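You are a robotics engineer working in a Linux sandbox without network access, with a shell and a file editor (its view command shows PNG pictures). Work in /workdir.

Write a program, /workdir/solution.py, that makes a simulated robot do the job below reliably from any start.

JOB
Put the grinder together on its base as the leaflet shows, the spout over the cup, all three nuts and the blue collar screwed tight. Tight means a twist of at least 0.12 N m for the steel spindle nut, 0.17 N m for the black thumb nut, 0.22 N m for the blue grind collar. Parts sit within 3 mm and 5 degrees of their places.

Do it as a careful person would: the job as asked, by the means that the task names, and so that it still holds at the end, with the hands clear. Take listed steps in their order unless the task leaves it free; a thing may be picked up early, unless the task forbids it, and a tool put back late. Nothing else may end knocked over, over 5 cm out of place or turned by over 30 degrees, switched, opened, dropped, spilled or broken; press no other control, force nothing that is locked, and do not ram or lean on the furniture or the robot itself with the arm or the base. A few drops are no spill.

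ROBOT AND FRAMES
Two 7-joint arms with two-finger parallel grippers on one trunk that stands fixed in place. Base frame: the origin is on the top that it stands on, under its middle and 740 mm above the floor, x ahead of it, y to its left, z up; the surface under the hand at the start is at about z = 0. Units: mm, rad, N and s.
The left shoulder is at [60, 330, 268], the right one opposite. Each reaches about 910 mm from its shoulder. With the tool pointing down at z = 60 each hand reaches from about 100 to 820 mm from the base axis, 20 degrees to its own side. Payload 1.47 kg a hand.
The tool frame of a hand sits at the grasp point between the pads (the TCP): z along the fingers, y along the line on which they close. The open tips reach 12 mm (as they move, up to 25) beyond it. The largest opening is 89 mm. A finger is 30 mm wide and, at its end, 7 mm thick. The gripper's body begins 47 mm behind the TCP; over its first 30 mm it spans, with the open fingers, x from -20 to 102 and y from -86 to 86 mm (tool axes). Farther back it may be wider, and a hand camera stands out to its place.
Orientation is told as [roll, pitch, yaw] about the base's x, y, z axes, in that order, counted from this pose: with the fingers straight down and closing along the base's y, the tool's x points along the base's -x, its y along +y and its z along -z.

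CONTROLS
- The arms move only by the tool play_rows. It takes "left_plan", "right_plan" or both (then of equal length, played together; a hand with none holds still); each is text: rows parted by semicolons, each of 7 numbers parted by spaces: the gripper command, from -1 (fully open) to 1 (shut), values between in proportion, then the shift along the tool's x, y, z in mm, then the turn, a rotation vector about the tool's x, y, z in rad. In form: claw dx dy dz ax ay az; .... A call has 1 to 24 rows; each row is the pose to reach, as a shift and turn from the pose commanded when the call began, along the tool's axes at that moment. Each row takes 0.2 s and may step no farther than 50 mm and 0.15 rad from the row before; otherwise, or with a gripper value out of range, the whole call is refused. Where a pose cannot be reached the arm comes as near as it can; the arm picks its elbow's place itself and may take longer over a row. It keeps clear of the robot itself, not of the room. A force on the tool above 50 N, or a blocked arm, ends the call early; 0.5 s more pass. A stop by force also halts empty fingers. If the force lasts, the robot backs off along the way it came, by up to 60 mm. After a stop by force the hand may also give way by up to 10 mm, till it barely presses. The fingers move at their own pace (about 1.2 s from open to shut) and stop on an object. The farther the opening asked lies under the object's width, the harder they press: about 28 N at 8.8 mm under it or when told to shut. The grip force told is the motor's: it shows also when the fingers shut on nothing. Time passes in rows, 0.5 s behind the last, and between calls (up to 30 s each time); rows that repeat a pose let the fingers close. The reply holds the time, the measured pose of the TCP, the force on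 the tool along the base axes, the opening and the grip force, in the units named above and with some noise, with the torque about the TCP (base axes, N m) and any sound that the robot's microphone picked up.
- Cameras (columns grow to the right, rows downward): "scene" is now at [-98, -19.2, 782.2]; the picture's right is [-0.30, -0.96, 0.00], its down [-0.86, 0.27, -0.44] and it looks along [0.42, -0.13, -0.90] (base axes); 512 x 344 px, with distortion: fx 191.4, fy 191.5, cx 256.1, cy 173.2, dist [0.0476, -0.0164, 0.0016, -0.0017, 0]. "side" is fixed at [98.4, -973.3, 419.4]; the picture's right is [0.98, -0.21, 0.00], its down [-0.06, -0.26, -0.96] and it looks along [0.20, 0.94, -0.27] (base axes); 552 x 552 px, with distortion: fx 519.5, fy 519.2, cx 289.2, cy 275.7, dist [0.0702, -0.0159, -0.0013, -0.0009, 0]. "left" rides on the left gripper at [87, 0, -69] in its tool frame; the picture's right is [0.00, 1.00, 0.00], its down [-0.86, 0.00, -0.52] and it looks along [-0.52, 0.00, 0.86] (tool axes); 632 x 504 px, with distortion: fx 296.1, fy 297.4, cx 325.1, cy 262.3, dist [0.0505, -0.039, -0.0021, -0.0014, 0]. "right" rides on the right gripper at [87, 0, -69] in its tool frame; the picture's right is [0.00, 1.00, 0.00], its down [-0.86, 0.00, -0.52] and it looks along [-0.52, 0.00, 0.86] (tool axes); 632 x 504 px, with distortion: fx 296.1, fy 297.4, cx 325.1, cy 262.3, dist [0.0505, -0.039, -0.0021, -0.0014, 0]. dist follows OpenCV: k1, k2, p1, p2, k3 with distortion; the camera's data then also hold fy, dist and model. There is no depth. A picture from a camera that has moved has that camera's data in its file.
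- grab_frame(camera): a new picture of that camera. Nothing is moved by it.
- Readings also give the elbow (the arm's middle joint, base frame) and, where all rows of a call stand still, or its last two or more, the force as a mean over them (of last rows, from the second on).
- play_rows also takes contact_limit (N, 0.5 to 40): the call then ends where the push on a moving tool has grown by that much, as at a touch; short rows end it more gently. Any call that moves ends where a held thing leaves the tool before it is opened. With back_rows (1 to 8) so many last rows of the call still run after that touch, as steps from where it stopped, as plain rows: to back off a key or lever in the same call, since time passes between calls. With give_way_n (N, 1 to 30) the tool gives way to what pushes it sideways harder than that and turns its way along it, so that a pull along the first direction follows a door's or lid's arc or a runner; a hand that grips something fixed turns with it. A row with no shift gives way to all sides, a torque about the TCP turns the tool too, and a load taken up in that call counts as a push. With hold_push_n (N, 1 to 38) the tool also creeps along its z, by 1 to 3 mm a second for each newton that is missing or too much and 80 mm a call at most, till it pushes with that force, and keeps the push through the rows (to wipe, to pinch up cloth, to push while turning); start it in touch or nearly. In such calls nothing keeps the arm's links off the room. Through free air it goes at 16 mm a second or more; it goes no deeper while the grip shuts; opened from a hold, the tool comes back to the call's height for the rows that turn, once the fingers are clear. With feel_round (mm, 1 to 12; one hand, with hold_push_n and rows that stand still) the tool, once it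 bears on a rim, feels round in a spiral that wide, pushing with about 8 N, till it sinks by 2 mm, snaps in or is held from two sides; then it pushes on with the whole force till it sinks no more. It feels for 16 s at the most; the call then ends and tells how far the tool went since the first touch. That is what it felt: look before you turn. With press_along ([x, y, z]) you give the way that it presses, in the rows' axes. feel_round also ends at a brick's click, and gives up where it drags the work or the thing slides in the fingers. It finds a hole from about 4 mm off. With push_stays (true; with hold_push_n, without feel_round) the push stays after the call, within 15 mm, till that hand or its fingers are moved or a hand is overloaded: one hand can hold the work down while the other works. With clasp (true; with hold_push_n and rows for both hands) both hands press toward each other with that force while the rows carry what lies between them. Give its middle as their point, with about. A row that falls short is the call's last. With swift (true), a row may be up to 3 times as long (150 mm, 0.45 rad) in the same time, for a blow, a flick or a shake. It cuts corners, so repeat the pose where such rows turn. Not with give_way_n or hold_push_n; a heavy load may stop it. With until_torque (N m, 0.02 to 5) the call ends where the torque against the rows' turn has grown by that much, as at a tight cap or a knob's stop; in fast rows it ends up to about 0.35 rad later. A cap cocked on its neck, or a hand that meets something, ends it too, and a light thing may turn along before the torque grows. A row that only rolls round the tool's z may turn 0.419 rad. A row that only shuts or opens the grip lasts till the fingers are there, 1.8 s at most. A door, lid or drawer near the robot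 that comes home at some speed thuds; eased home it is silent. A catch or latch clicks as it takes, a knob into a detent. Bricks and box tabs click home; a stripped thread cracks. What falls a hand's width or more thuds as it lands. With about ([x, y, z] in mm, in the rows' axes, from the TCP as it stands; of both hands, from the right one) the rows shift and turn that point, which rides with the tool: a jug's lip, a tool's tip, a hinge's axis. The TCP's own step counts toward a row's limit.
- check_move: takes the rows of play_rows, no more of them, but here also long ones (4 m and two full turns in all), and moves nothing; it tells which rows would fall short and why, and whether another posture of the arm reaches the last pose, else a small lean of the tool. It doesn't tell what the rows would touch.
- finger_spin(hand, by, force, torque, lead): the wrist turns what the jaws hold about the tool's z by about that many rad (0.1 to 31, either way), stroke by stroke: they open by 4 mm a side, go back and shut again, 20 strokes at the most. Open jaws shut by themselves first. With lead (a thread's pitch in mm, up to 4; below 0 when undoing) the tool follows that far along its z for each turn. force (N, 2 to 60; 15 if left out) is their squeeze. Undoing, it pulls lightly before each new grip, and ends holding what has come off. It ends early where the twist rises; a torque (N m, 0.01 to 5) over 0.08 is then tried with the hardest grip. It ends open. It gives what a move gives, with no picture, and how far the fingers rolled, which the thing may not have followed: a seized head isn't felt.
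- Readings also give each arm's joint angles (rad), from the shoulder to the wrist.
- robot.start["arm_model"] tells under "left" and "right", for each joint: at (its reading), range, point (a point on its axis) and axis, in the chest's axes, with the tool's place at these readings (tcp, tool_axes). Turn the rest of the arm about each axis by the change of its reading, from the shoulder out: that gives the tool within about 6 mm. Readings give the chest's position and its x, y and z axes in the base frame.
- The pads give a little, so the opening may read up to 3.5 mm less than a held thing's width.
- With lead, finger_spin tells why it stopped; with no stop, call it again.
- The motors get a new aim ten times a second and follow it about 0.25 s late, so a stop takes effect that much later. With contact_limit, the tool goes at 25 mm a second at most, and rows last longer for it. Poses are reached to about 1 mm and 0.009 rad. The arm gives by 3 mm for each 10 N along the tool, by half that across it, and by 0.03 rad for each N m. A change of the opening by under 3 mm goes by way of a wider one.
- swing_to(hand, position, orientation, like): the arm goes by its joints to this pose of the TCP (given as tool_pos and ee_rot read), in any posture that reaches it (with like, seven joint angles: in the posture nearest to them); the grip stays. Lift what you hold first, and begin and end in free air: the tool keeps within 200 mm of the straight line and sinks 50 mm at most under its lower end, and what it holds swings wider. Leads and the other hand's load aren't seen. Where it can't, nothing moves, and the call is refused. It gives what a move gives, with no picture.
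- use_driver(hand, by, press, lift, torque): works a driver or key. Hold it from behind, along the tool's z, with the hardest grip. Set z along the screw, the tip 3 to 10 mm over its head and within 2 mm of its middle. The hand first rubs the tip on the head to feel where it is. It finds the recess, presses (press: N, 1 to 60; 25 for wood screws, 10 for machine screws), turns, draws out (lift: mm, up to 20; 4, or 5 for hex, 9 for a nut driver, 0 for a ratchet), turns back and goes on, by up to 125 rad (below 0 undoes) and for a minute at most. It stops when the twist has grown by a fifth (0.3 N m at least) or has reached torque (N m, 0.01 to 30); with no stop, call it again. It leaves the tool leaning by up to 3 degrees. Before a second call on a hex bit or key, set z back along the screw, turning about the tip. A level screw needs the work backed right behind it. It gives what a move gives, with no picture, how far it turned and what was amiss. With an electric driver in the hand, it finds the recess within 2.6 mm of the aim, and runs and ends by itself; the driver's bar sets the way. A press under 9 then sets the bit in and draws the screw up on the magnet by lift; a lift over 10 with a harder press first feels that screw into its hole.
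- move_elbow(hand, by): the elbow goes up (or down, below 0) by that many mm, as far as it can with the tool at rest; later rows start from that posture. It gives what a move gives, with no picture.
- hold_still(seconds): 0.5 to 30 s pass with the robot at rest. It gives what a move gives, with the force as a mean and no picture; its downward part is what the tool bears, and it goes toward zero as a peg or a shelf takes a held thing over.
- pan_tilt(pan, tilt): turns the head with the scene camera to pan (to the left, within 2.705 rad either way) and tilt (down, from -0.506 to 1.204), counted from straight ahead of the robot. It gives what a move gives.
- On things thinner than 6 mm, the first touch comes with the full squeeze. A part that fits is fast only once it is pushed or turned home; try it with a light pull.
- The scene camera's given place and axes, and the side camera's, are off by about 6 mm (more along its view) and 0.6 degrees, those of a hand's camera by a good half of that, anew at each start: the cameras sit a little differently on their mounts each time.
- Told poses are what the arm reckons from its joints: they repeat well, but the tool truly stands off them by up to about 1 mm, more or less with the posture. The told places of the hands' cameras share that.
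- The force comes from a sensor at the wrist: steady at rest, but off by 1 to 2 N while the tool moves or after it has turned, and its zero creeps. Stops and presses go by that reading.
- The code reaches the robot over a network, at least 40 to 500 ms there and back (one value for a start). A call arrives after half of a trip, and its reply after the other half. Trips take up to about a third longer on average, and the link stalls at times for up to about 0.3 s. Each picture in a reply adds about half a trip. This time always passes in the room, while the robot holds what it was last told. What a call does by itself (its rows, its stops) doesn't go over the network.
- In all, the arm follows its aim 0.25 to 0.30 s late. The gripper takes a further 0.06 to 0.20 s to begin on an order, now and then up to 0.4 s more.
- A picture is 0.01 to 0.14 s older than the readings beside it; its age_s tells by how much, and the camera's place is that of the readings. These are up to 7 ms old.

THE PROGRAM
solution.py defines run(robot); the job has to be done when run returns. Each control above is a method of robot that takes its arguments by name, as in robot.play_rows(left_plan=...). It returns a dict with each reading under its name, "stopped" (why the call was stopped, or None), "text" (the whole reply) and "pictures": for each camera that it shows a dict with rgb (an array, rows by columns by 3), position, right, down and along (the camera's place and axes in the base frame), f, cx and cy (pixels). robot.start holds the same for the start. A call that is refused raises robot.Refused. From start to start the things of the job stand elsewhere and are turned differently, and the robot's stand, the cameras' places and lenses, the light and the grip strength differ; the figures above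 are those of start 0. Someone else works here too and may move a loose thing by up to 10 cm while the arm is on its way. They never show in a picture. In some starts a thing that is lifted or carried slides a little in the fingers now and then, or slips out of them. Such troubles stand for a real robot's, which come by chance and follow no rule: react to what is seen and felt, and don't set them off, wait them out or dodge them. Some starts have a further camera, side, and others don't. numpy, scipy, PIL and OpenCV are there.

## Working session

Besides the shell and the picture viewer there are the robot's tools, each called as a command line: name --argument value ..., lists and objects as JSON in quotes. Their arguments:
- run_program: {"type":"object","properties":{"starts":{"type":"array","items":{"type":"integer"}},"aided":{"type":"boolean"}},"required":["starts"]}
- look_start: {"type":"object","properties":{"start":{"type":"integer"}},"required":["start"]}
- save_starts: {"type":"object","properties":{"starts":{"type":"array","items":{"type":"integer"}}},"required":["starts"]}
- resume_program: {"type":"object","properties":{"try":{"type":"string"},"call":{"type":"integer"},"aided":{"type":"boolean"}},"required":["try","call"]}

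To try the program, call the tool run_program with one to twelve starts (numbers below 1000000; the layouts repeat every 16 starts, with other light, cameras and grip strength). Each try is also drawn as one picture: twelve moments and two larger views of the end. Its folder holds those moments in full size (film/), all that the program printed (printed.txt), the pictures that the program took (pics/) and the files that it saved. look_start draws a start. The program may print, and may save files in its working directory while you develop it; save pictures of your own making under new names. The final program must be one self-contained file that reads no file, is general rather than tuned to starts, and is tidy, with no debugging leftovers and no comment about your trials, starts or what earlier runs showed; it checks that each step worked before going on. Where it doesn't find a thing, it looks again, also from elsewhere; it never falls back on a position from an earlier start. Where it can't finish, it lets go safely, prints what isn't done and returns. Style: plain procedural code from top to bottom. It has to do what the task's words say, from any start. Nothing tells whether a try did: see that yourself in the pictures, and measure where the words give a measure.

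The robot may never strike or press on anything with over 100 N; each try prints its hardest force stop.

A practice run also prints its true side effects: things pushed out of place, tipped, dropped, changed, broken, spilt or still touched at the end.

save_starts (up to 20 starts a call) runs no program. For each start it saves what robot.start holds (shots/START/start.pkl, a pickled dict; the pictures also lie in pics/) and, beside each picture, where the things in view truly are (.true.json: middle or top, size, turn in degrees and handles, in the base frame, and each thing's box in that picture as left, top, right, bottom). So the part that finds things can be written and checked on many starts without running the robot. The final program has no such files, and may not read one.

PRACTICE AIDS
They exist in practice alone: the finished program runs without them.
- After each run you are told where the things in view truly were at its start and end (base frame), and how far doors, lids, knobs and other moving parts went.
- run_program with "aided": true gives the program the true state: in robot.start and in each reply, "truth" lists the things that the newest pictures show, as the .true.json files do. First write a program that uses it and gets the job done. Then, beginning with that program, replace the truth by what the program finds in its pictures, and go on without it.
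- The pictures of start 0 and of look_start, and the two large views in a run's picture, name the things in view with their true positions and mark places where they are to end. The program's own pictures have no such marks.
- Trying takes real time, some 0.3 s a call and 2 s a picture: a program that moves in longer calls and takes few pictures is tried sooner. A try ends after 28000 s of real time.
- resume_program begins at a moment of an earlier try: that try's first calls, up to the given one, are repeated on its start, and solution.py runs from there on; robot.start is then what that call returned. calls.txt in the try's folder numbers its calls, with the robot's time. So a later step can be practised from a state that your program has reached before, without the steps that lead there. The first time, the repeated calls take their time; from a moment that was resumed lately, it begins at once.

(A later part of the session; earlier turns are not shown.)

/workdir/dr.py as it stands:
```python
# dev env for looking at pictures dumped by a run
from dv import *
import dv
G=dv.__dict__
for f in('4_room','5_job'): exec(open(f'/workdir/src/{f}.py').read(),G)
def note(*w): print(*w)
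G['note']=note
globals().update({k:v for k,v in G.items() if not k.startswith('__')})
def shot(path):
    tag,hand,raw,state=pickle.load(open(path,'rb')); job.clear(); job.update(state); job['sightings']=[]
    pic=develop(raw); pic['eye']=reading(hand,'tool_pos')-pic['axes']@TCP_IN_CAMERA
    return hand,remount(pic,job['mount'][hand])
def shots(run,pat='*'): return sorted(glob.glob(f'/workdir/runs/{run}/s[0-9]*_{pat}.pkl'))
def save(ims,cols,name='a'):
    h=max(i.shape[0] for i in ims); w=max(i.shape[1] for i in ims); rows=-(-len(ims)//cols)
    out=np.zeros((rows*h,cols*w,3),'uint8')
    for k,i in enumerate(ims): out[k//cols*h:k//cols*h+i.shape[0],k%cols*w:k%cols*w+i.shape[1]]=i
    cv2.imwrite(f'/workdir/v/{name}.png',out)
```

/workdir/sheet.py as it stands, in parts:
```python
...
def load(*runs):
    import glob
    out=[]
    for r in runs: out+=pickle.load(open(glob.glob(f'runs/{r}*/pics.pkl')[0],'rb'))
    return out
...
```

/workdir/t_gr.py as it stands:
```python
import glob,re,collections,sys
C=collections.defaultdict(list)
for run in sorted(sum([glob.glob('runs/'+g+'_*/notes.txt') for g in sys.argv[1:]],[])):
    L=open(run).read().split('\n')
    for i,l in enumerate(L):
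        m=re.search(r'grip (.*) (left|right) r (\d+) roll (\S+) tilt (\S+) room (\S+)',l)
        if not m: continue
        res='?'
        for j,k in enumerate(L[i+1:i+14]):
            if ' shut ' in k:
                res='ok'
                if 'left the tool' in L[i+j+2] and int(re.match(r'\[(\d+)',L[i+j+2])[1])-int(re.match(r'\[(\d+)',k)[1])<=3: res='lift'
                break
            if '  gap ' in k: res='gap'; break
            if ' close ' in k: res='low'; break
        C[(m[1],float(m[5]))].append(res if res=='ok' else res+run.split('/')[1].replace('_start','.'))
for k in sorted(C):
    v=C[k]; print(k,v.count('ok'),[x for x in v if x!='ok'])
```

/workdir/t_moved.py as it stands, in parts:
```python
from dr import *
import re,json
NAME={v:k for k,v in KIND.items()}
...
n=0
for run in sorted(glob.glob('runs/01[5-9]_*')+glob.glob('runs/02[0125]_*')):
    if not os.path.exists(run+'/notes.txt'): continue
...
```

run_program --starts '[64,65,66,67,68,69,70,71,72,73,74,78]'

```text
start 64: the program ran to its end; ended at 1537 s after 552 calls; force stops 0; side effects: none; picture: runs/031_start64/film.png
truly, at the start (base frame, mm): copper grounds cup middle [239.0, 116.0, 29.0], turned 176.0 degrees; brass bush middle [524.0, -392.0, 4.0], turned -79.0 degrees; white sweeper wheel middle [323.0, -269.0, 5.0], turned -26.0 degrees; cone burr middle [190.0, -183.0, 9.0], turned 165.0 degrees; green feed worm middle [316.0, -359.0, 6.0], turned -177.0 degrees; burr housing middle [413.0, 71.0, 28.0], turned 13.0 degrees; grey ring burr middle [302.0, 196.0, 19.0], turned 14.0 degrees; red throat seal middle [141.0, -52.0, 8.0], turned 122.0 degrees; clear bean hopper middle [226.0, -349.0, 34.0], turned 78.0 degrees; yellow finger guard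 middle [163.0, 180.0, 13.0], turned -107.0 degrees; black hopper lid middle [32.0, -178.0, 13.0], turned 30.0 degrees; steel spindle nut middle [383.0, -266.0, 7.0], turned 75.0 degrees; black thumb nut middle [271.0, 277.0, 8.0], turned -4.0 degrees; black thumb nut middle [126.0, -168.0, 8.0], turned 91.0 degrees; blue grind collar middle [471.0, -83.0, 16.0], turned 82.0 degrees; grinder base middle [315.0, -100.0, 72.0], turned -90.0 degrees
truly, at the end (base frame, mm): copper grounds cup middle [267.0, -100.0, 38.0], turned 23.0 degrees; brass bush middle [350.0, -100.0, 88.0], turned 9.0 degrees; white sweeper wheel middle [350.0, -100.0, 97.0], turned 17.0 degrees; cone burr middle [350.0, -100.0, 111.0], turned -138.0 degrees; green feed worm middle [350.0, -100.0, 126.0], turned -169.0 degrees; burr housing middle [330.0, -101.0, 106.0], turned -90.0 degrees; grey ring burr middle [350.0, -101.0, 123.0], turned 32.0 degrees; red throat seal middle [350.0, -100.0, 160.0], turned 82.0 degrees; clear bean hopper middle [350.0, -100.0, 190.0], turned 70.0 degrees; yellow finger guard middle [350.0, -101.0, 202.0], turned -97.0 degrees; black hopper lid middle [350.0, -99.0, 229.0], turned -59.0 degrees; steel spindle nut middle [350.0, -100.0, 139.0], turned 68.0 degrees; black thumb nut middle [350.0, -166.0, 93.0], turned -28.0 degrees; black thumb nut middle [350.0, -34.0, 93.0], turned 67.0 degrees; blue grind collar middle [351.0, -101.0, 144.0], turned 48.0 degrees
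the spindle nut bears a twist of 0.19 N m
the thumb nut bears a twist of 0.23 N m
the thumb nut bears a twist of 0.22 N m
the collar bears a twist of 0.50 N m
the grinder is put together

start 65: the program ran to its end; ended at 1325 s after 513 calls; force stops 0; side effects: none; picture: runs/031_start65/film.png
truly, at the start (base frame, mm): copper grounds cup middle [285.0, 77.0, 29.0], turned 59.0 degrees; brass bush middle [373.0, -267.0, 4.0], turned 113.0 degrees; white sweeper wheel middle [192.0, -248.0, 5.0], turned 43.0 degrees; cone burr middle [477.0, -137.0, 9.0], turned 49.0 degrees; green feed worm middle [197.0, -354.0, 6.0], turned -36.0 degrees; burr housing middle [445.0, 132.0, 28.0], turned -72.0 degrees; grey ring burr middle [284.0, -259.0, 19.0], turned -4.0 degrees; red throat seal middle [142.0, -27.0, 8.0], turned -51.0 degrees; clear bean hopper middle [450.0, -307.0, 34.0], turned -88.0 degrees; yellow finger guard middle [321.0, 185.0, 13.0], turned 95.0 degrees; black hopper lid middle [334.0, -465.0, 13.0], turned -43.0 degrees; steel spindle nut middle [110.0, -223.0, 7.0], turned -130.0 degrees; black thumb nut middle [395.0, 345.0, 8.0], turned 116.0 degrees; black thumb nut middle [315.0, 275.0, 8.0], turned -144.0 degrees; blue grind collar middle [150.0, -132.0, 16.0], turned -18.0 degrees; grinder base middle [315.0, -100.0, 72.0], turned -90.0 degrees
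truly, at the end (base frame, mm): copper grounds cup middle [267.0, -100.0, 38.0], turned -95.0 degrees; brass bush middle [350.0, -100.0, 88.0], turned -47.0 degrees; white sweeper wheel middle [350.0, -100.0, 97.0], turned 0.0 degrees; cone burr middle [350.0, -100.0, 111.0], turned 1.0 degrees; green feed worm middle [350.0, -101.0, 126.0], turned -24.0 degrees; burr housing middle [329.0, -100.0, 106.0], turned -91.0 degrees; grey ring burr middle [350.0, -100.0, 123.0], turned -10.0 degrees; red throat seal middle [350.0, -101.0, 160.0], turned -92.0 degrees; clear bean hopper middle [450.0, -307.0, 34.0], turned -88.0 degrees; yellow finger guard middle [321.0, 185.0, 13.0], turned 95.0 degrees; black hopper lid middle [334.0, -465.0, 13.0], turned -43.0 degrees; steel spindle nut middle [350.0, -100.0, 139.0], turned -89.0 degrees; black thumb nut middle [350.0, -166.0, 93.0], turned 81.0 degrees; black thumb nut middle [350.0, -34.0, 93.0], turned -168.0 degrees; blue grind collar middle [350.0, -100.0, 144.0], turned -56.0 degrees
the spindle nut bears a twist of 0.19 N m
the thumb nut bears a twist of 0.27 N m
the thumb nut bears a twist of 0.23 N m
the collar bears a twist of 0.37 N m
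stopped: the hopper could not be made out or reached; not done: hopper, guard, lid

start 66: the program ran to its end; ended at 1285 s after 485 calls; force stops 0; side effects: none; picture: runs/031_start66/film.png
truly, at the start (base frame, mm): copper grounds cup middle [470.0, 535.0, 29.0], turned 163.0 degrees; brass bush middle [114.0, 140.0, 4.0], turned 144.0 degrees; white sweeper wheel middle [21.0, 135.0, 5.0], turned 99.0 degrees; cone burr middle [332.0, -84.0, 9.0], turned 59.0 degrees; green feed worm middle [375.0, 29.0, 6.0], turned 157.0 degrees; burr housing middle [729.0, 158.0, 28.0], turned -41.0 degrees; grey ring burr middle [359.0, 455.0, 19.0], turned 80.0 degrees; red throat seal middle [289.0, 345.0, 8.0], turned 114.0 degrees; clear bean hopper middle [175.0, -95.0, 34.0], turned -163.0 degrees; yellow finger guard middle [567.0, 502.0, 13.0], turned -87.0 degrees; black hopper lid middle [143.0, 204.0, 13.0], turned 128.0 degrees; steel spindle nut middle [289.0, -21.0, 7.0], turned -3.0 degrees; black thumb nut middle [546.0, 375.0, 8.0], turned 130.0 degrees; black thumb nut middle [473.0, 386.0, 8.0], turned -122.0 degrees; blue grind collar middle [499.0, 92.0, 16.0], turned -58.0 degrees; leaflet middle [546.0, -95.0, 133.0], turned -131.0 degrees
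truly, at the end (base frame, mm): copper grounds cup middle [330.0, 237.0, 38.0], turned -56.0 degrees; brass bush middle [389.0, 176.0, 88.0], turned -176.0 degrees; white sweeper wheel middle [389.0, 177.0, 97.0], turned 177.0 degrees; cone burr middle [389.0, 177.0, 111.0], turned 2.0 degrees; green feed worm middle [389.0, 176.0, 126.0], turned 154.0 degrees; burr housing middle [375.0, 191.0, 106.0], turned -135.0 degrees; grey ring burr middle [390.0, 176.0, 123.0], turned 47.0 degrees; red throat seal middle [390.0, 176.0, 160.0], turned 88.0 degrees; clear bean hopper middle [390.0, 176.0, 190.0], turned -179.0 degrees; yellow finger guard middle [390.0, 176.0, 202.0], turned -117.0 degrees; black hopper lid middle [390.0, 176.0, 229.0], turned 117.0 degrees; steel spindle nut middle [389.0, 177.0, 139.0], turned -56.0 degrees; black thumb nut middle [342.0, 130.0, 93.0], turned 83.0 degrees; black thumb nut middle [435.0, 223.0, 93.0], turned -169.0 degrees; blue grind collar middle [390.0, 176.0, 144.0], turned -74.0 degrees; leaflet middle [546.0, -95.0, 133.0], turned -131.0 degrees
the spindle nut bears a twist of 0.20 N m
the thumb nut bears a twist of 0.22 N m
the thumb nut bears a twist of 0.22 N m
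the collar bears a twist of 0.35 N m
the grinder is put together

start 67: the program ran to its end; ended at 1415 s after 552 calls; force stops 0; side effects: none; picture: runs/031_start67/film.png
truly, at the start (base frame, mm): copper grounds cup middle [148.0, 594.0, 29.0], turned -58.0 degrees; brass bush middle [71.0, 226.0, 4.0], turned -111.0 degrees; white sweeper wheel middle [259.0, -243.0, 5.0], turned 29.0 degrees; cone burr middle [418.0, 334.0, 9.0], turned -68.0 degrees; green feed worm middle [290.0, -129.0, 6.0], turned 171.0 degrees; burr housing middle [450.0, 455.0, 28.0], turned -94.0 degrees; grey ring burr middle [134.0, 166.0, 19.0], turned 167.0 degrees; red throat seal middle [184.0, 315.0, 8.0], turned -78.0 degrees; clear bean hopper middle [97.0, 58.0, 34.0], turned 29.0 degrees; yellow finger guard middle [251.0, 418.0, 13.0], turned -80.0 degrees; black hopper lid middle [209.0, 15.0, 13.0], turned 118.0 degrees; steel spindle nut middle [333.0, 63.0, 7.0], turned -119.0 degrees; black thumb nut middle [169.0, 99.0, 8.0], turned -74.0 degrees; black thumb nut middle [296.0, 355.0, 8.0], turned -51.0 degrees; blue grind collar middle [101.0, -36.0, 16.0], turned -173.0 degrees; leaflet middle [599.0, 84.0, 133.0], turned -77.0 degrees
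truly, at the end (base frame, mm): copper grounds cup middle [267.0, 199.0, 38.0], turned 84.0 degrees; brass bush middle [350.0, 200.0, 88.0], turned -130.0 degrees; white sweeper wheel middle [350.0, 200.0, 97.0], turned 15.0 degrees; cone burr middle [350.0, 200.0, 111.0], turned -79.0 degrees; green feed worm middle [350.0, 199.0, 126.0], turned 154.0 degrees; burr housing middle [329.0, 199.0, 106.0], turned -90.0 degrees; grey ring burr middle [351.0, 199.0, 123.0], turned -168.0 degrees; red throat seal middle [350.0, 199.0, 160.0], turned -80.0 degrees; clear bean hopper middle [350.0, 199.0, 190.0], turned 55.0 degrees; yellow finger guard middle [350.0, 199.0, 202.0], turned -81.0 degrees; black hopper lid middle [351.0, 199.0, 229.0], turned 147.0 degrees; steel spindle nut middle [350.0, 200.0, 139.0], turned -64.0 degrees; black thumb nut middle [350.0, 134.0, 93.0], turned 55.0 degrees; black thumb nut middle [350.0, 266.0, 93.0], turned -59.0 degrees; blue grind collar middle [351.0, 199.0, 144.0], turned 65.0 degrees; grinder base middle [315.0, 200.0, 72.0], turned -90.0 degrees
the spindle nut bears a twist of 0.19 N m
the thumb nut bears a twist of 0.24 N m
the thumb nut bears a twist of 0.25 N m
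the collar bears a twist of 0.36 N m
the grinder is put together

start 68: the program ran to its end; ended at 1217 s after 446 calls; force stops 0; side effects: none; picture: runs/031_start68/film.png
truly, at the start (base frame, mm): copper grounds cup middle [112.0, -20.0, 29.0], turned -94.0 degrees; brass bush middle [127.0, -200.0, 4.0], turned -108.0 degrees; white sweeper wheel middle [366.0, -487.0, 5.0], turned 32.0 degrees; cone burr middle [192.0, -304.0, 9.0], turned 60.0 degrees; green feed worm middle [652.0, -193.0, 6.0], turned -132.0 degrees; burr housing middle [305.0, 51.0, 28.0], turned -38.0 degrees; grey ring burr middle [410.0, -43.0, 19.0], turned -91.0 degrees; red throat seal middle [74.0, 116.0, 8.0], turned 155.0 degrees; clear bean hopper middle [498.0, -115.0, 34.0], turned 43.0 degrees; yellow finger guard middle [209.0, -115.0, 13.0], turned -65.0 degrees; black hopper lid middle [461.0, -428.0, 13.0], turned 177.0 degrees; steel spindle nut middle [412.0, -322.0, 7.0], turned 21.0 degrees; black thumb nut middle [142.0, 49.0, 8.0], turned 53.0 degrees; black thumb nut middle [183.0, -192.0, 8.0], turned 106.0 degrees; blue grind collar middle [268.0, -379.0, 16.0], turned 165.0 degrees; grinder base middle [364.0, -201.0, 72.0], turned -45.0 degrees
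truly, at the end (base frame, mm): copper grounds cup middle [329.0, -235.0, 38.0], turned 85.0 degrees; brass bush middle [389.0, -177.0, 88.0], turned -105.0 degrees; white sweeper wheel middle [389.0, -176.0, 97.0], turned 69.0 degrees; cone burr middle [389.0, -176.0, 111.0], turned 60.0 degrees; green feed worm middle [389.0, -176.0, 126.0], turned -77.0 degrees; burr housing middle [373.0, -192.0, 106.0], turned -45.0 degrees; grey ring burr middle [389.0, -177.0, 123.0], turned -86.0 degrees; red throat seal middle [388.0, -176.0, 160.0], turned -144.0 degrees; clear bean hopper middle [388.0, -177.0, 190.0], turned 50.0 degrees; yellow finger guard middle [388.0, -176.0, 202.0], turned -75.0 degrees; black hopper lid middle [387.0, -176.0, 229.0], turned -159.0 degrees; steel spindle nut middle [389.0, -177.0, 139.0], turned 111.0 degrees; black thumb nut middle [435.0, -223.0, 93.0], turned 92.0 degrees; black thumb nut middle [342.0, -130.0, 93.0], turned 89.0 degrees; blue grind collar middle [389.0, -177.0, 144.0], turned 171.0 degrees; grinder base middle [364.0, -201.0, 72.0], turned -45.0 degrees
the spindle nut bears a twist of 0.20 N m
the thumb nut bears a twist of 0.21 N m
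the thumb nut bears a twist of 0.24 N m
the collar bears a twist of 0.49 N m
the grinder is put together

start 69: the program ran to its end; ended at 1241 s after 495 calls; force stops 0; side effects: none; picture: runs/031_start69/film.png
truly, at the start (base frame, mm): copper grounds cup middle [464.0, 36.0, 29.0], turned 105.0 degrees; brass bush middle [341.0, -429.0, 4.0], turned -45.0 degrees; white sweeper wheel middle [177.0, -308.0, 5.0], turned 169.0 degrees; cone burr middle [300.0, -373.0, 9.0], turned -68.0 degrees; green feed worm middle [120.0, -135.0, 6.0], turned 172.0 degrees; burr housing middle [503.0, 217.0, 28.0], turned 142.0 degrees; grey ring burr middle [146.0, -44.0, 19.0], turned 155.0 degrees; red throat seal middle [246.0, 57.0, 8.0], turned -180.0 degrees; clear bean hopper middle [481.0, -74.0, 34.0], turned -60.0 degrees; yellow finger guard middle [115.0, 179.0, 13.0], turned -43.0 degrees; black hopper lid middle [397.0, -531.0, 13.0], turned 57.0 degrees; steel spindle nut middle [465.0, -267.0, 7.0], turned 108.0 degrees; black thumb nut middle [230.0, 336.0, 8.0], turned -145.0 degrees; black thumb nut middle [259.0, 277.0, 8.0], turned 6.0 degrees; blue grind collar middle [392.0, -291.0, 16.0], turned -95.0 degrees; grinder base middle [315.0, -100.0, 72.0], turned -90.0 degrees
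truly, at the end (base frame, mm): copper grounds cup middle [266.0, -101.0, 38.0], turned -62.0 degrees; brass bush middle [350.0, -100.0, 88.0], turned -38.0 degrees; white sweeper wheel middle [350.0, -100.0, 97.0], turned 156.0 degrees; cone burr middle [350.0, -100.0, 111.0], turned -58.0 degrees; green feed worm middle [349.0, -100.0, 126.0], turned -75.0 degrees; burr housing middle [329.0, -100.0, 106.0], turned -90.0 degrees; grey ring burr middle [351.0, -99.0, 123.0], turned 115.0 degrees; red throat seal middle [351.0, -100.0, 160.0], turned -158.0 degrees; clear bean hopper middle [350.0, -100.0, 190.0], turned -80.0 degrees; yellow finger guard middle [350.0, -100.0, 202.0], turned 27.0 degrees; black hopper lid middle [350.0, -99.0, 229.0], turned 75.0 degrees; steel spindle nut middle [350.0, -100.0, 139.0], turned 99.0 degrees; black thumb nut middle [350.0, -34.0, 93.0], turned -172.0 degrees; black thumb nut middle [350.0, -166.0, 93.0], turned -11.0 degrees; blue grind collar middle [351.0, -100.0, 144.0], turned -115.0 degrees
the spindle nut bears a twist of 0.17 N m
the thumb nut bears a twist of 0.24 N m
the thumb nut bears a twist of 0.21 N m
the collar bears a twist of 0.36 N m
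the grinder is put together

start 70: the program ran to its end; ended at 1329 s after 486 calls; force stops 0; side effects: none; picture: runs/031_start70/film.png
truly, at the start (base frame, mm): copper grounds cup middle [177.0, -45.0, 29.0], turned -162.0 degrees; brass bush middle [218.0, -325.0, 4.0], turned 172.0 degrees; white sweeper wheel middle [206.0, -408.0, 5.0], turned 67.0 degrees; cone burr middle [331.0, -323.0, 9.0], turned 143.0 degrees; green feed worm middle [157.0, -292.0, 6.0], turned 124.0 degrees; burr housing middle [439.0, 168.0, 28.0], turned 116.0 degrees; grey ring burr middle [183.0, 284.0, 19.0], turned -97.0 degrees; red throat seal middle [169.0, 156.0, 8.0], turned -131.0 degrees; clear bean hopper middle [309.0, -420.0, 34.0], turned -140.0 degrees; yellow finger guard middle [286.0, 147.0, 13.0], turned 113.0 degrees; black hopper lid middle [474.0, -127.0, 13.0], turned 113.0 degrees; steel spindle nut middle [538.0, -424.0, 7.0], turned 80.0 degrees; black thumb nut middle [206.0, 28.0, 8.0], turned 152.0 degrees; black thumb nut middle [473.0, 18.0, 8.0], turned 75.0 degrees; blue grind collar middle [464.0, -277.0, 16.0], turned 164.0 degrees; grinder base middle [315.0, -100.0, 72.0], turned -90.0 degrees
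truly, at the end (base frame, mm): copper grounds cup middle [266.0, -99.0, 38.0], turned -15.0 degrees; brass bush middle [350.0, -100.0, 88.0], turned 169.0 degrees; white sweeper wheel middle [350.0, -100.0, 97.0], turned 106.0 degrees; cone burr middle [350.0, -100.0, 111.0], turned 118.0 degrees; green feed worm middle [350.0, -100.0, 126.0], turned 44.0 degrees; burr housing middle [329.0, -99.0, 106.0], turned -90.0 degrees; grey ring burr middle [350.0, -100.0, 123.0], turned -88.0 degrees; red throat seal middle [350.0, -99.0, 160.0], turned -75.0 degrees; clear bean hopper middle [350.0, -98.0, 190.0], turned -132.0 degrees; yellow finger guard middle [350.0, -99.0, 202.0], turned 129.0 degrees; black hopper lid middle [350.0, -98.0, 229.0], turned 86.0 degrees; steel spindle nut middle [350.0, -100.0, 139.0], turned 143.0 degrees; black thumb nut middle [350.0, -166.0, 93.0], turned 123.0 degrees; black thumb nut middle [350.0, -34.0, 93.0], turned 76.0 degrees; blue grind collar middle [351.0, -99.0, 144.0], turned 143.0 degrees
the spindle nut bears a twist of 0.17 N m
the thumb nut bears a twist of 0.23 N m
the thumb nut bears a twist of 0.21 N m
the collar bears a twist of 0.32 N m
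the grinder is put together

start 71: the program ran to its end; ended at 1613 s after 574 calls; force stops 0; side effects: none; picture: runs/031_start71/film.png
truly, at the start (base frame, mm): copper grounds cup middle [241.0, -303.0, 29.0], turned -82.0 degrees; brass bush middle [229.0, 19.0, 4.0], turned -6.0 degrees; white sweeper wheel middle [533.0, -450.0, 5.0], turned 124.0 degrees; cone burr middle [360.0, -269.0, 9.0], turned 178.0 degrees; green feed worm middle [297.0, 60.0, 6.0], turned -69.0 degrees; burr housing middle [450.0, 105.0, 28.0], turned 84.0 degrees; grey ring burr middle [235.0, 146.0, 19.0], turned 179.0 degrees; red throat seal middle [467.0, -79.0, 8.0], turned 157.0 degrees; clear bean hopper middle [337.0, -400.0, 34.0], turned 3.0 degrees; yellow finger guard middle [337.0, 172.0, 13.0], turned -34.0 degrees; black hopper lid middle [160.0, -435.0, 13.0], turned 169.0 degrees; steel spindle nut middle [534.0, -267.0, 7.0], turned -169.0 degrees; black thumb nut middle [208.0, 237.0, 8.0], turned -111.0 degrees; black thumb nut middle [127.0, -94.0, 8.0], turned -168.0 degrees; blue grind collar middle [436.0, -263.0, 16.0], turned -5.0 degrees; grinder base middle [315.0, -100.0, 72.0], turned -90.0 degrees
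truly, at the end (base frame, mm): copper grounds cup middle [266.0, -99.0, 38.0], turned -112.0 degrees; brass bush middle [350.0, -100.0, 88.0], turned -13.0 degrees; white sweeper wheel middle [350.0, -100.0, 97.0], turned -61.0 degrees; cone burr middle [350.0, -100.0, 111.0], turned 166.0 degrees; green feed worm middle [350.0, -100.0, 126.0], turned -54.0 degrees; burr housing middle [329.0, -100.0, 106.0], turned -90.0 degrees; grey ring burr middle [350.0, -101.0, 123.0], turned -158.0 degrees; red throat seal middle [350.0, -100.0, 160.0], turned 137.0 degrees; clear bean hopper middle [350.0, -100.0, 190.0], turned 5.0 degrees; yellow finger guard middle [350.0, -100.0, 202.0], turned -15.0 degrees; black hopper lid middle [350.0, -100.0, 229.0], turned 169.0 degrees; steel spindle nut middle [350.0, -100.0, 139.0], turned 12.0 degrees; black thumb nut middle [350.0, -166.0, 93.0], turned -126.0 degrees; black thumb nut middle [350.0, -34.0, 93.0], turned 128.0 degrees; blue grind collar middle [350.0, -100.0, 144.0], turned -21.0 degrees
the spindle nut bears a twist of 0.21 N m
the thumb nut bears a twist of 0.21 N m
the thumb nut bears a twist of 0.22 N m
the collar bears a twist of 0.50 N m
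the grinder is put together

start 72: the program ran to its end; ended at 1154 s after 446 calls; force stops 0; side effects: none; picture: runs/031_start72/film.png
truly, at the start (base frame, mm): copper grounds cup middle [183.0, 170.0, 29.0], turned 3.0 degrees; brass bush middle [452.0, -83.0, 4.0], turned -176.0 degrees; white sweeper wheel middle [336.0, -272.0, 5.0], turned 86.0 degrees; cone burr middle [271.0, -296.0, 9.0], turned -93.0 degrees; green feed worm middle [378.0, -362.0, 6.0], turned -39.0 degrees; burr housing middle [451.0, 119.0, 28.0], turned 72.0 degrees; grey ring burr middle [299.0, 95.0, 19.0], turned -68.0 degrees; red throat seal middle [348.0, 339.0, 8.0], turned 82.0 degrees; clear bean hopper middle [411.0, -518.0, 34.0], turned 138.0 degrees; yellow finger guard middle [201.0, 79.0, 13.0], turned 107.0 degrees; black hopper lid middle [250.0, -441.0, 13.0], turned 117.0 degrees; steel spindle nut middle [362.0, -422.0, 7.0], turned -169.0 degrees; black thumb nut middle [243.0, 214.0, 8.0], turned 141.0 degrees; black thumb nut middle [299.0, 175.0, 8.0], turned -17.0 degrees; blue grind collar middle [89.0, -141.0, 16.0], turned -54.0 degrees; grinder base middle [315.0, -100.0, 72.0], turned -90.0 degrees
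truly, at the end (base frame, mm): copper grounds cup middle [266.0, -99.0, 38.0], turned 175.0 degrees; brass bush middle [350.0, -99.0, 88.0], turned 163.0 degrees; white sweeper wheel middle [350.0, -100.0, 97.0], turned 63.0 degrees; cone burr middle [350.0, -100.0, 111.0], turned -102.0 degrees; green feed worm middle [349.0, -100.0, 126.0], turned -33.0 degrees; burr housing middle [328.0, -101.0, 106.0], turned -90.0 degrees; grey ring burr middle [350.0, -100.0, 123.0], turned -46.0 degrees; red throat seal middle [350.0, -100.0, 160.0], turned 79.0 degrees; clear bean hopper middle [350.0, -100.0, 190.0], turned 154.0 degrees; yellow finger guard middle [350.0, -100.0, 202.0], turned 134.0 degrees; black hopper lid middle [350.0, -101.0, 229.0], turned 135.0 degrees; steel spindle nut middle [350.0, -100.0, 139.0], turned -165.0 degrees; black thumb nut middle [350.0, -166.0, 93.0], turned 141.0 degrees; black thumb nut middle [350.0, -34.0, 93.0], turned -22.0 degrees; blue grind collar middle [350.0, -101.0, 144.0], turned -136.0 degrees
the spindle nut bears a twist of 0.24 N m
the thumb nut bears a twist of 0.21 N m
the thumb nut bears a twist of 0.27 N m
the collar bears a twist of 0.30 N m
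the grinder is put together

start 73: the program ran to its end; ended at 1268 s after 468 calls; force stops 0; side effects: none; picture: runs/031_start73/film.png
truly, at the start (base frame, mm): copper grounds cup middle [221.0, 344.0, 29.0], turned 93.0 degrees; brass bush middle [280.0, -28.0, 4.0], turned -148.0 degrees; white sweeper wheel middle [378.0, -70.0, 5.0], turned 29.0 degrees; cone burr middle [170.0, -173.0, 9.0], turned -11.0 degrees; green feed worm middle [448.0, -137.0, 6.0], turned 84.0 degrees; burr housing middle [418.0, 390.0, 28.0], turned -94.0 degrees; grey ring burr middle [481.0, 174.0, 19.0], turned 50.0 degrees; red throat seal middle [209.0, 505.0, 8.0], turned -88.0 degrees; clear bean hopper middle [272.0, -114.0, 34.0], turned 116.0 degrees; yellow finger guard middle [380.0, 540.0, 13.0], turned 40.0 degrees; black hopper lid middle [453.0, -211.0, 13.0], turned 3.0 degrees; steel spindle nut middle [248.0, 27.0, 7.0], turned -21.0 degrees; black thumb nut middle [304.0, 359.0, 8.0], turned -53.0 degrees; black thumb nut middle [267.0, 283.0, 8.0], turned -92.0 degrees; blue grind collar middle [485.0, 49.0, 16.0], turned 92.0 degrees; grinder base middle [315.0, 150.0, 72.0], turned -90.0 degrees
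truly, at the end (base frame, mm): copper grounds cup middle [266.0, 150.0, 38.0], turned 13.0 degrees; brass bush middle [350.0, 150.0, 88.0], turned 105.0 degrees; white sweeper wheel middle [350.0, 150.0, 97.0], turned 13.0 degrees; cone burr middle [350.0, 150.0, 111.0], turned -43.0 degrees; green feed worm middle [350.0, 150.0, 126.0], turned 23.0 degrees; burr housing middle [329.0, 150.0, 106.0], turned -90.0 degrees; grey ring burr middle [350.0, 150.0, 123.0], turned 62.0 degrees; red throat seal middle [350.0, 149.0, 160.0], turned -114.0 degrees; clear bean hopper middle [350.0, 149.0, 190.0], turned 93.0 degrees; yellow finger guard middle [349.0, 148.0, 202.0], turned 17.0 degrees; black hopper lid middle [350.0, 149.0, 229.0], turned -2.0 degrees; steel spindle nut middle [350.0, 150.0, 139.0], turned 7.0 degrees; black thumb nut middle [350.0, 84.0, 93.0], turned -82.0 degrees; black thumb nut middle [350.0, 216.0, 93.0], turned -114.0 degrees; blue grind collar middle [351.0, 150.0, 144.0], turned 116.0 degrees
the spindle nut bears a twist of 0.15 N m
the thumb nut bears a twist of 0.27 N m
the thumb nut bears a twist of 0.23 N m
the collar bears a twist of 0.43 N m
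the grinder is put together

start 74: the program ran to its end; ended at 1394 s after 523 calls; force stops 0; side effects: none; picture: runs/031_start74/film.png
truly, at the start (base frame, mm): copper grounds cup middle [195.0, 416.0, 29.0], turned 124.0 degrees; brass bush middle [112.0, 131.0, 4.0], turned -121.0 degrees; white sweeper wheel middle [402.0, -183.0, 5.0], turned 160.0 degrees; cone burr middle [63.0, -164.0, 9.0], turned 114.0 degrees; green feed worm middle [244.0, -242.0, 6.0], turned -78.0 degrees; burr housing middle [433.0, 226.0, 28.0], turned -90.0 degrees; grey ring burr middle [140.0, 49.0, 19.0], turned -5.0 degrees; red throat seal middle [481.0, 383.0, 8.0], turned -71.0 degrees; clear bean hopper middle [450.0, -292.0, 34.0], turned 87.0 degrees; yellow finger guard middle [187.0, 184.0, 13.0], turned 107.0 degrees; black hopper lid middle [309.0, -151.0, 13.0], turned 118.0 degrees; steel spindle nut middle [250.0, -327.0, 7.0], turned 146.0 degrees; black thumb nut middle [316.0, 158.0, 8.0], turned 6.0 degrees; black thumb nut middle [183.0, 335.0, 8.0], turned -97.0 degrees; blue grind collar middle [173.0, -89.0, 16.0], turned -101.0 degrees; grinder base middle [315.0, 0.0, 72.0], turned -90.0 degrees
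truly, at the end (base frame, mm): copper grounds cup middle [266.0, 0.0, 38.0], turned -66.0 degrees; white sweeper wheel middle [350.0, 0.0, 97.0], turned 148.0 degrees; cone burr middle [350.0, 0.0, 111.0], turned 58.0 degrees; green feed worm middle [350.0, 0.0, 126.0], turned -81.0 degrees; burr housing middle [329.0, -1.0, 106.0], turned -90.0 degrees; grey ring burr middle [351.0, -1.0, 123.0], turned 34.0 degrees; red throat seal middle [351.0, 0.0, 160.0], turned -112.0 degrees; clear bean hopper middle [351.0, 0.0, 190.0], turned 81.0 degrees; yellow finger guard middle [352.0, 0.0, 202.0], turned 146.0 degrees; black hopper lid middle [351.0, 0.0, 229.0], turned 163.0 degrees; steel spindle nut middle [350.0, 0.0, 139.0], turned 144.0 degrees; black thumb nut middle [350.0, 66.0, 93.0], turned -56.0 degrees; black thumb nut middle [350.0, -66.0, 93.0], turned -123.0 degrees; blue grind collar middle [350.0, -1.0, 144.0], turned -140.0 degrees
the spindle nut bears a twist of 0.25 N m
the thumb nut bears a twist of 0.31 N m
the thumb nut bears a twist of 0.25 N m
the collar bears a twist of 0.27 N m
the grinder is put together

start 78: the program ran to its end; ended at 1394 s after 497 calls; force stops 0; side effects: none; picture: runs/031_start78/film.png
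truly, at the start (base frame, mm): copper grounds cup middle [188.0, 84.0, 29.0], turned 144.0 degrees; brass bush middle [55.0, -403.0, 4.0], turned 151.0 degrees; white sweeper wheel middle [435.0, -332.0, 5.0], turned 81.0 degrees; cone burr middle [465.0, -241.0, 9.0], turned 31.0 degrees; green feed worm middle [117.0, -244.0, 6.0], turned -91.0 degrees; burr housing middle [458.0, -2.0, 28.0], turned 91.0 degrees; grey ring burr middle [315.0, 2.0, 19.0], turned -44.0 degrees; red throat seal middle [326.0, 101.0, 8.0], turned -162.0 degrees; clear bean hopper middle [228.0, -588.0, 34.0], turned 16.0 degrees; yellow finger guard middle [453.0, 148.0, 13.0], turned -171.0 degrees; black hopper lid middle [451.0, -550.0, 13.0], turned 38.0 degrees; steel spindle nut middle [134.0, -159.0, 7.0], turned 79.0 degrees; black thumb nut middle [467.0, -141.0, 8.0], turned -74.0 degrees; black thumb nut middle [189.0, -98.0, 8.0], turned -23.0 degrees; blue grind collar middle [282.0, -391.0, 16.0], turned 151.0 degrees; grinder base middle [315.0, -200.0, 72.0], turned -90.0 degrees
truly, at the end (base frame, mm): copper grounds cup middle [266.0, -201.0, 38.0], turned -7.0 degrees; brass bush middle [350.0, -200.0, 88.0], turned -161.0 degrees; white sweeper wheel middle [350.0, -200.0, 97.0], turned 79.0 degrees; cone burr middle [349.0, -200.0, 111.0], turned 29.0 degrees; green feed worm middle [350.0, -201.0, 126.0], turned -127.0 degrees; burr housing middle [329.0, -200.0, 106.0], turned -90.0 degrees; grey ring burr middle [350.0, -200.0, 123.0], turned -14.0 degrees; red throat seal middle [350.0, -200.0, 160.0], turned -144.0 degrees; clear bean hopper middle [350.0, -200.0, 190.0], turned 50.0 degrees; yellow finger guard middle [349.0, -200.0, 202.0], turned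 -158.0 degrees; black hopper lid middle [350.0, -199.0, 229.0], turned 56.0 degrees; steel spindle nut middle [350.0, -200.0, 139.0], turned 13.0 degrees; black thumb nut middle [350.0, -134.0, 93.0], turned -112.0 degrees; black thumb nut middle [350.0, -266.0, 93.0], turned -68.0 degrees; blue grind collar middle [351.0, -200.0, 144.0], turned 144.0 degrees; grinder base middle [315.0, -200.0, 72.0], turned -90.0 degrees
the spindle nut bears a twist of 0.21 N m
the thumb nut bears a twist of 0.26 N m
the thumb nut bears a twist of 0.22 N m
the collar bears a twist of 0.27 N m
the grinder is put together
```

```bash
cd /workdir; sed -n '/STEP hopper/,$p' runs/031_start65/notes.txt | cut -c1-250 | head -40; grep -E "stock|calibrated" runs/031_start65/notes.txt; sed -i "s/glob.glob('runs\/01\[5-9\]_\*')+glob.glob('runs\/02\[0125\]_\*')/glob.glob('runs\/'+sys.argv[1]+'_*')/; s/^import re,json/import re,json,sys/" t_moved.py; python3 t_moved.py 031; python3 t_gr.py 031 | grep -v "\[\]"; python3 t_gr.py 031 | grep sweeper
```

```text
[1128] STEP hopper
[1131]   close [ 446.21 -309.74] [(0.31, 'hopper', [7.0, 1.8], 0, 0)]
[1139]   straighten [ 0.03 -0.88 -0.44  2.36 -0.34  1.6   0.42] [-0.68 -0.75 -0.01  2.38 -0.01  1.52  0.01]
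[1145]   straighten [-0.01 -0.62  0.7   2.7   0.47  1.    0.09] [ 0.54 -0.49  0.17  2.72  0.1   0.91  0.39]
[1146]   close [344.29 119.02] [(0.38, 'hopper', [-15.7, 55.8], 0, 0)]
[1160]   close [ 551.07 -379.11] [(0.16, 'hopper', [11.0, 2.3], 0, 0)]
[1176]   close [455.13   7.03] []
[1190]   straighten [-0.39 -0.73  0.87  2.55  0.58  1.18  1.84] [ 0.55 -0.51  0.04  2.48  0.02  1.17  2.32]
[1191]   close [ 321.   -205.06] []
[1202]   straighten [ 0.77 -0.46 -0.7   2.61 -0.36  0.93  0.29] [ 0.06 -0.36 -0.    2.63  0.    0.87 -0.  ]
[1203]   close [ 451.05 -308.93] [(0.25, 'hopper', [-0.7, 1.2], 0, 0)]
[1214]   straighten [-0.32 -0.98 -0.85  2.79 -0.72  1.24 -0.11] [-1.05 -0.68 -0.16  2.85 -0.12  0.98 -0.63]
[1215]   close [202.42 599.13] [(0.15, 'hopper', [-33.0, -59.4], 0, 0)]
[1220]   close [183.9  600.01] []
[1226]   close [456.69 580.2 ] []
[1236]   close [333.93  -7.05] []
[1247]   close [162.06 598.67] []
[1252]   close [143.09 600.63] []
[1256]   close [129.52 608.95] []
[1262]   close [437.25 582.87] []
[1271]   straighten [-0.26 -0.43  0.8   2.57  0.39  0.92 -0.07] [ 0.44 -0.3   0.11  2.58  0.04  0.86  0.2 ]
[1272]   close [412.15 126.75] []
[1282]   close [ 451.07 -119.62] []
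[1295]   straighten [-0.54 -1.05 -0.97  2.74 -0.83  1.3  -0.24] [-1.51 -0.61 -0.07  2.81 -0.05  0.94 -0.91]
[1296]   close [102.32 639.15] [(0.21, 'hopper', [8.7, -41.0], 0, 0)]
[1298]   close [111.06 598.16] []
[1303]   close [ 98.94 607.79] []
[1316]   close [ 48.74 -82.79] []
[25] calibrated right [ 350.04 -100.6     0.      0.      0.      0.22   -2.24    0.1     4.63   -7.41    9.95   -9.24] 0.6904667609375116
[68] calibrated left [350.82 -99.52   0.     0.     0.    -0.14   1.82   0.61  -4.03  -2.79  -3.78  -2.72] 0.7197292595057958
[89] stock [('housing', [466.0, 141.0], 0.89), ('seal', [140.0, -26.0], 0.89), ('cup', [284.0, 78.0], 0.86), ('bush', [369.0, -269.0], 0.8), ('lid', [331.0, -467.0], 0.77), ('thumb nut', [393.0, 346.0], 0.77), ('collar', [149.0, -135.0], 0.76), ('thumb nut', [313.0, 277.0], 0.74), ('worm', [194.0, -356.0], 0.73), ('guard', [321.0, 187.0], 0.69), ('ring', [281.0, -261.0], 0.67), ('spindle nut', [110.0, -224.0], 0.66), ('sweeper', [191.0, -250.0], 0.61), ('cone', [477.0, -135.0], 0.6), ('hopper', [446.0, -310.0], 0.5)]
031_start64 15 ['hopper moved 69 r 167->218']
031_start65 13 []
031_start66 15 ['LOST collar', 'LOST hopper']
031_start67 15 ['LOST spindle nut']
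031_start68 15 []
031_start69 15 []
031_start70 15 []
031_start71 15 ['LOST cup', 'LOST collar']
031_start72 15 ['cup moved 92 r 202->110']
031_start73 15 ['cup moved 67 r 162->155', 'LOST ring']
031_start74 15 ['bush moved 69 r 206->161']
031_start78 15 []
('bush', -0.15) 1 ['low031.74']
('bush', 0.0) 12 ['low031.78']
('collar', 0.0) 12 ['lift031.66', 'lift031.71']
('cup', -0.3) 2 ['low031.73']
('cup', -0.15) 1 ['low031.72']
('hopper', 0.0) 11 ['lift031.66']
('ring', 0.0) 12 ['lift031.73']
('spindle nut', 0.0) 13 ['lift031.67']
('thumb nut', -0.15) 1 ['low031.69']
('sweeper', -0.45) 1 []
('sweeper', -0.3) 2 []
('sweeper', -0.15) 1 []
('sweeper', 0.0) 12 []
```

```bash
cd /workdir; cat > t_v.py <<'E'
from dr import *
ims=[]
S=shots('031_start65','close_hopper')
for p in [S[0],S[1],S[5],S[6]]:
    tag,hand,raw,state=pickle.load(open(p,'rb')); ims.append(cv2.cvtColor(raw['rgb'],cv2.COLOR_RGB2BGR))
save(ims,2)
E
python3 t_v.py; cat src/3_find.py
```

```text
# ---------------------------------------------------------------- finding

def sight_base(pic, centre, reach):
    """The likeliest place of the navy box, with the black tray in front of it, and how well it shows."""
    cells = grid(centre, reach, 3.0)
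    framed = in_frame(pic, project(pic, with_z(cells, BOX_TOP)))
    near = np.linalg.norm(cells - centre, axis=-1) < 300
    table = np.percentile(plan_view(pic, cells, 0)[framed & near], 65, axis=0)
    navy = framed
    for z in (15, BOX_TOP):
        colour = plan_view(pic, cells, z) / table
        blueness = (colour[..., 2] - colour[..., 0]) / (colour.sum(-1) + 0.3)
        navy = np.minimum(navy, np.clip(blueness / 0.07, 0, 1) * (colour[..., 1] < 0.75))
    window = grid((0, 0), 120, 3.0)
    best = (-1,)
    for yaw in np.arange(0, np.pi, 0.04):
        outside = (abs(window @ unit(yaw + np.array([0, np.pi / 2])).T) - BOX_HALF).max(-1)
        inside, border = outside < 0, (outside > 0) & (outside < 18)
        score = cv2.filter2D(np.float32(navy), -1, np.float32(inside / inside.sum() - border / border.sum()))
        score *= cells[..., 0] > 130
        best = max(best, (score.max(), yaw, *cells.reshape(-1, 2)[score.argmax()]))
    score, yaw, *xy = best
    tray = with_z(grid((-CUP_OFFSET - 8, 0), 20, 5.0), 10)
    return score, min((upright(xy, 0, yaw - half) for half in (0, np.pi)),
                      key=lambda pose: np.median(sample(pic, project(pic, to_world(pose, tray)))))


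def ring_evidence(pic, cells, kinds):
    """For each kind, how well the picture's edges form its rings about each cell of a grid."""
    cell = cells[0, 1, 0] - cells[0, 0, 0]
    framed = in_frame(pic, project(pic, with_z(cells, 0)), True)
    field = cv2.split(edge_field(plan_view(pic, cells, 0), pic['grain']) * framed[..., None])
    nadir = (pic['eye'][:2] - cells[0, 0]) / cell
    evidence = {}
    for kind in kinds:
        evidence[kind] = 0
        for radius, z in RINGS[kind]:
            swell = pic['eye'][2] / (pic['eye'][2] - z)
            x, y = np.moveaxis(grid((0, 0), radius * swell + 2 * cell, cell), -1, 0)
            band = np.exp(-((np.hypot(x, y) - radius * swell) / (0.7 * cell)) ** 2)
            twice = 2 * np.arctan2(y, x)
            kernels = np.float32([np.cos(twice), np.sin(twice)] * band / band.sum())
            score = sum(cv2.filter2D(part, -1, kernel, borderType=cv2.BORDER_CONSTANT)
                        for part, kernel in zip(field, kernels))
            score = cv2.warpAffine(score, np.c_[swell * np.eye(2), (1 - swell) * nadir], score.shape[::-1],
                                   flags=cv2.INTER_LINEAR | cv2.WARP_INVERSE_MAP)
            evidence[kind] += score / len(RINGS[kind])
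    return evidence


def colour_match(kind, colours, table, spread):
    """How like the part's each colour is. From afar a part is paler, being blended with the table."""
    brightness, *hue, own_spread = TINT[kind]
    red, green, blue = np.moveaxis(np.log((colours.clip(0) + 8) / (table + 8)), -1, 0)
    seen = np.stack([red - green, blue - green], -1)
    hues = hue * np.clip(seen @ hue / np.dot(hue, hue), 0.65, 1.2)[..., None]
    off_hue = np.linalg.norm(seen - hues, axis=-1) / (0.06 + 0.18 * np.linalg.norm(hues, axis=-1))
    return np.exp(-0.25 * (((green - brightness) / (own_spread + spread)) ** 2 + off_hue ** 2))


def table_colour(pic, xy, beyond):
    rings = np.concatenate([(beyond + gap) * AROUND for gap in (15, 30, 45)])
    colours = sample(pic, project(pic, with_z(xy + rings, 0)))
    return np.median(colours[np.argsort(colours.min(-1))[len(colours) // 2:-len(colours) // 6]], 0)


def top_match(pic, kind, xy):
    """The match in colour of a part that stands upright on the table."""
    radius, z = RINGS[kind][0]
    top = sample(pic, project(pic, with_z(xy + (radius - 2) * AROUND, z)))
    return colour_match(kind, np.median(top, 0), table_colour(pic, xy, radius_of(kind)), 0)


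def skin_match(pic, kind, pose):
    """The match in colour of a part in any pose, some of whose sides are in the shade."""
    colours = sample(pic, project(pic, to_world(pose, skin(kind, to_local(pose, pic['eye'])))))
    table = table_colour(pic, middle(kind, pose)[:2], radius_of(kind) + pose[2])
    return np.percentile(colour_match(kind, colours, table, 0.2), 70)


def housing_yaw(pic, xy):
    """The turn that puts the dark spout and the two wing holes where the picture shows them."""
    def brightness(points, z):
        return np.log(sample(pic, project(pic, with_z(xy + points, z)))[..., 1].clip(0) + 8)

    yaws = np.arange(0, 2 * np.pi, 0.03)
    spout = np.array([-along * unit(yaws) + across * unit(yaws + np.pi / 2)
                      for along in (45, 55, 65) for across in (-6, 0, 6)])
    score = -brightness(spout, 22).mean(0)
    for side in (-1, 1):
        holes = side * STUD_OFFSET * unit(yaws + np.pi / 2)
        score += 0.5 * (brightness(holes + 8 * AROUND[::6, None], 6).min(0) - brightness(holes[None], 6)[0]).clip(0)
    return wrap(yaws[score.argmax()])


def sight_parts(pic, kinds, centre, reach):
    """Everything about the centre that may be a part of these kinds, as (merit, kind, pose)."""
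    cells = grid(centre, reach, max(1.0, pic['eye'][2] / 280))
    sightings = []
    for kind, evidence in ring_evidence(pic, cells, kinds).items():
        peaks = (evidence == maximum_filter(evidence, 15)) & (evidence > 0.2)
        for strength, xy in sorted(zip(evidence[peaks], cells[peaks]), key=lambda peak: -peak[0])[:15]:
            match = top_match(pic, kind, xy)
            if strength * match < 0.15:
                continue
            winged = kind == 'housing'
            pose, quality = fit_part([pic], kind, upright(xy, 0, housing_yaw(pic, xy) if winged else 0),
                                     [2, 2, 0, 0, 0, 0.05 * winged])
            sightings.append((np.sqrt(strength * quality) * match, kind, pose))
    return sightings


def likely_spots(pic, kind, centre, reach, floor):
    """The places about the centre where the part's colour and bent edges crowd together, the likeliest first."""
    def blurred(cue):
        return cv2.GaussianBlur(np.float32(cue), (0, 0), 0.6 * radius_of(kind))

    cells, z = grid(centre, reach, 1.5), floor + height_of(kind) / 2
    framed = in_frame(pic, project(pic, with_z(cells, z)), True)
    view, table = plan_view(pic, cells, z), np.percentile(pic['image'], 65, axis=(0, 1))
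    field = edge_field(view, 0.1 * table.mean()) * framed[..., None]
    score = blurred(np.linalg.norm(field, axis=-1)) - 0.7 * np.linalg.norm(blurred(field), axis=-1)
    score *= blurred(colour_match(kind, cv2.GaussianBlur(view, (0, 0), 1), table, 0.2) * framed)
    peaks = (score == maximum_filter(score, 9)) & (score > 0.01)
    return with_z(cells[peaks][np.argsort(-score[peaks])], floor)


def outline_scores(pic, field, kind, pose, shifts):
    """How well the edges of a picture run along a part's, for each shift of its pose."""
    curves, seen = part_edges(kind, to_local(pose, pic['eye']))
    points = to_world(pose, curves)
    along = np.gradient(project(pic, points), axis=1)[seen][::3]
    waves = -unit(2 * heading(along.T)) * np.linalg.norm(along, axis=1, keepdims=True)
    found = sample(dict(image=field), project(pic, points[seen][::3] + shifts[:, None]))
    return found.reshape(len(shifts), -1) @ waves.ravel() / np.linalg.norm(waves, axis=1).sum()


def sight_fallen(pics, kind, place, steps):
    """The best match near a place for a part that may lie any way up, tried in so many steps: (merit, kind, pose)."""
    fields = [cv2.GaussianBlur(edge_field(pic['image'], pic['grain']), (0, 0),
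                               0.6 * pic['lens'][0, 0] / np.linalg.norm(pic['eye'] - place)) for pic in pics]
    shifts = with_z(grid((0, 0), 0.6 * radius_of(kind) + 5, 1.5), 0).reshape(-1, 3)
    sightings = []
    for lean in np.linspace(0, np.pi, steps + 1)[:steps // 2 + 1 if kind in EITHER_WAY_UP else None]:
        aslant = np.sin(lean) > 0.1
        turns = aslant or kind == 'housing'
        trials = []
        for yaw in np.linspace(0, 2 * np.pi, 5 * steps if turns else 1, endpoint=False):
            pose = resting(kind, place, lean, yaw)
            scores = np.mean([outline_scores(*view, kind, pose, shifts) for view in zip(pics, fields)], 0)
            trials.append((pose + np.r_[shifts[scores.argmax()], 0, 0, 0], scores.max()))
        pose, strength = best(trials)
        slack = [2, 2, 3 * (len(pics) > 1), 0, 0.15 * aslant, 0.1 * turns]
        pose, quality = fit_part(pics, kind, pose, slack, (6, 4, 3, 2, 1.5))
        pose[4] *= toppled(pose)
        merit = np.cbrt(strength * quality ** 2) * skin_match(pics[0], kind, pose)
        sightings.append((merit * (1 - 0.1 * aslant), kind, pose))
        if 'DBG' in job: job['DBG'].append((round(lean * 57.3), strength, quality, skin_match(pics[0], kind, pose), pose))  # dev
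    return max(sightings, key=lambda sighting: sighting[0])


def dark_end_as_mouth(pics, pose):
    """The pose of a cup on its side, whose outline is alike both ways round: its mouth is the end that shows darker."""
    ends = to_world(pose, [(0, 0, 0), (0, 0, height_of('cup'))])
    foot, mouth = np.min([sample(pic, project(pic, ends)).sum(-1) for pic in pics], 0)
    return pose if mouth < foot else np.r_[ends[1], 0, np.pi - pose[4], pose[5] + np.pi]
```

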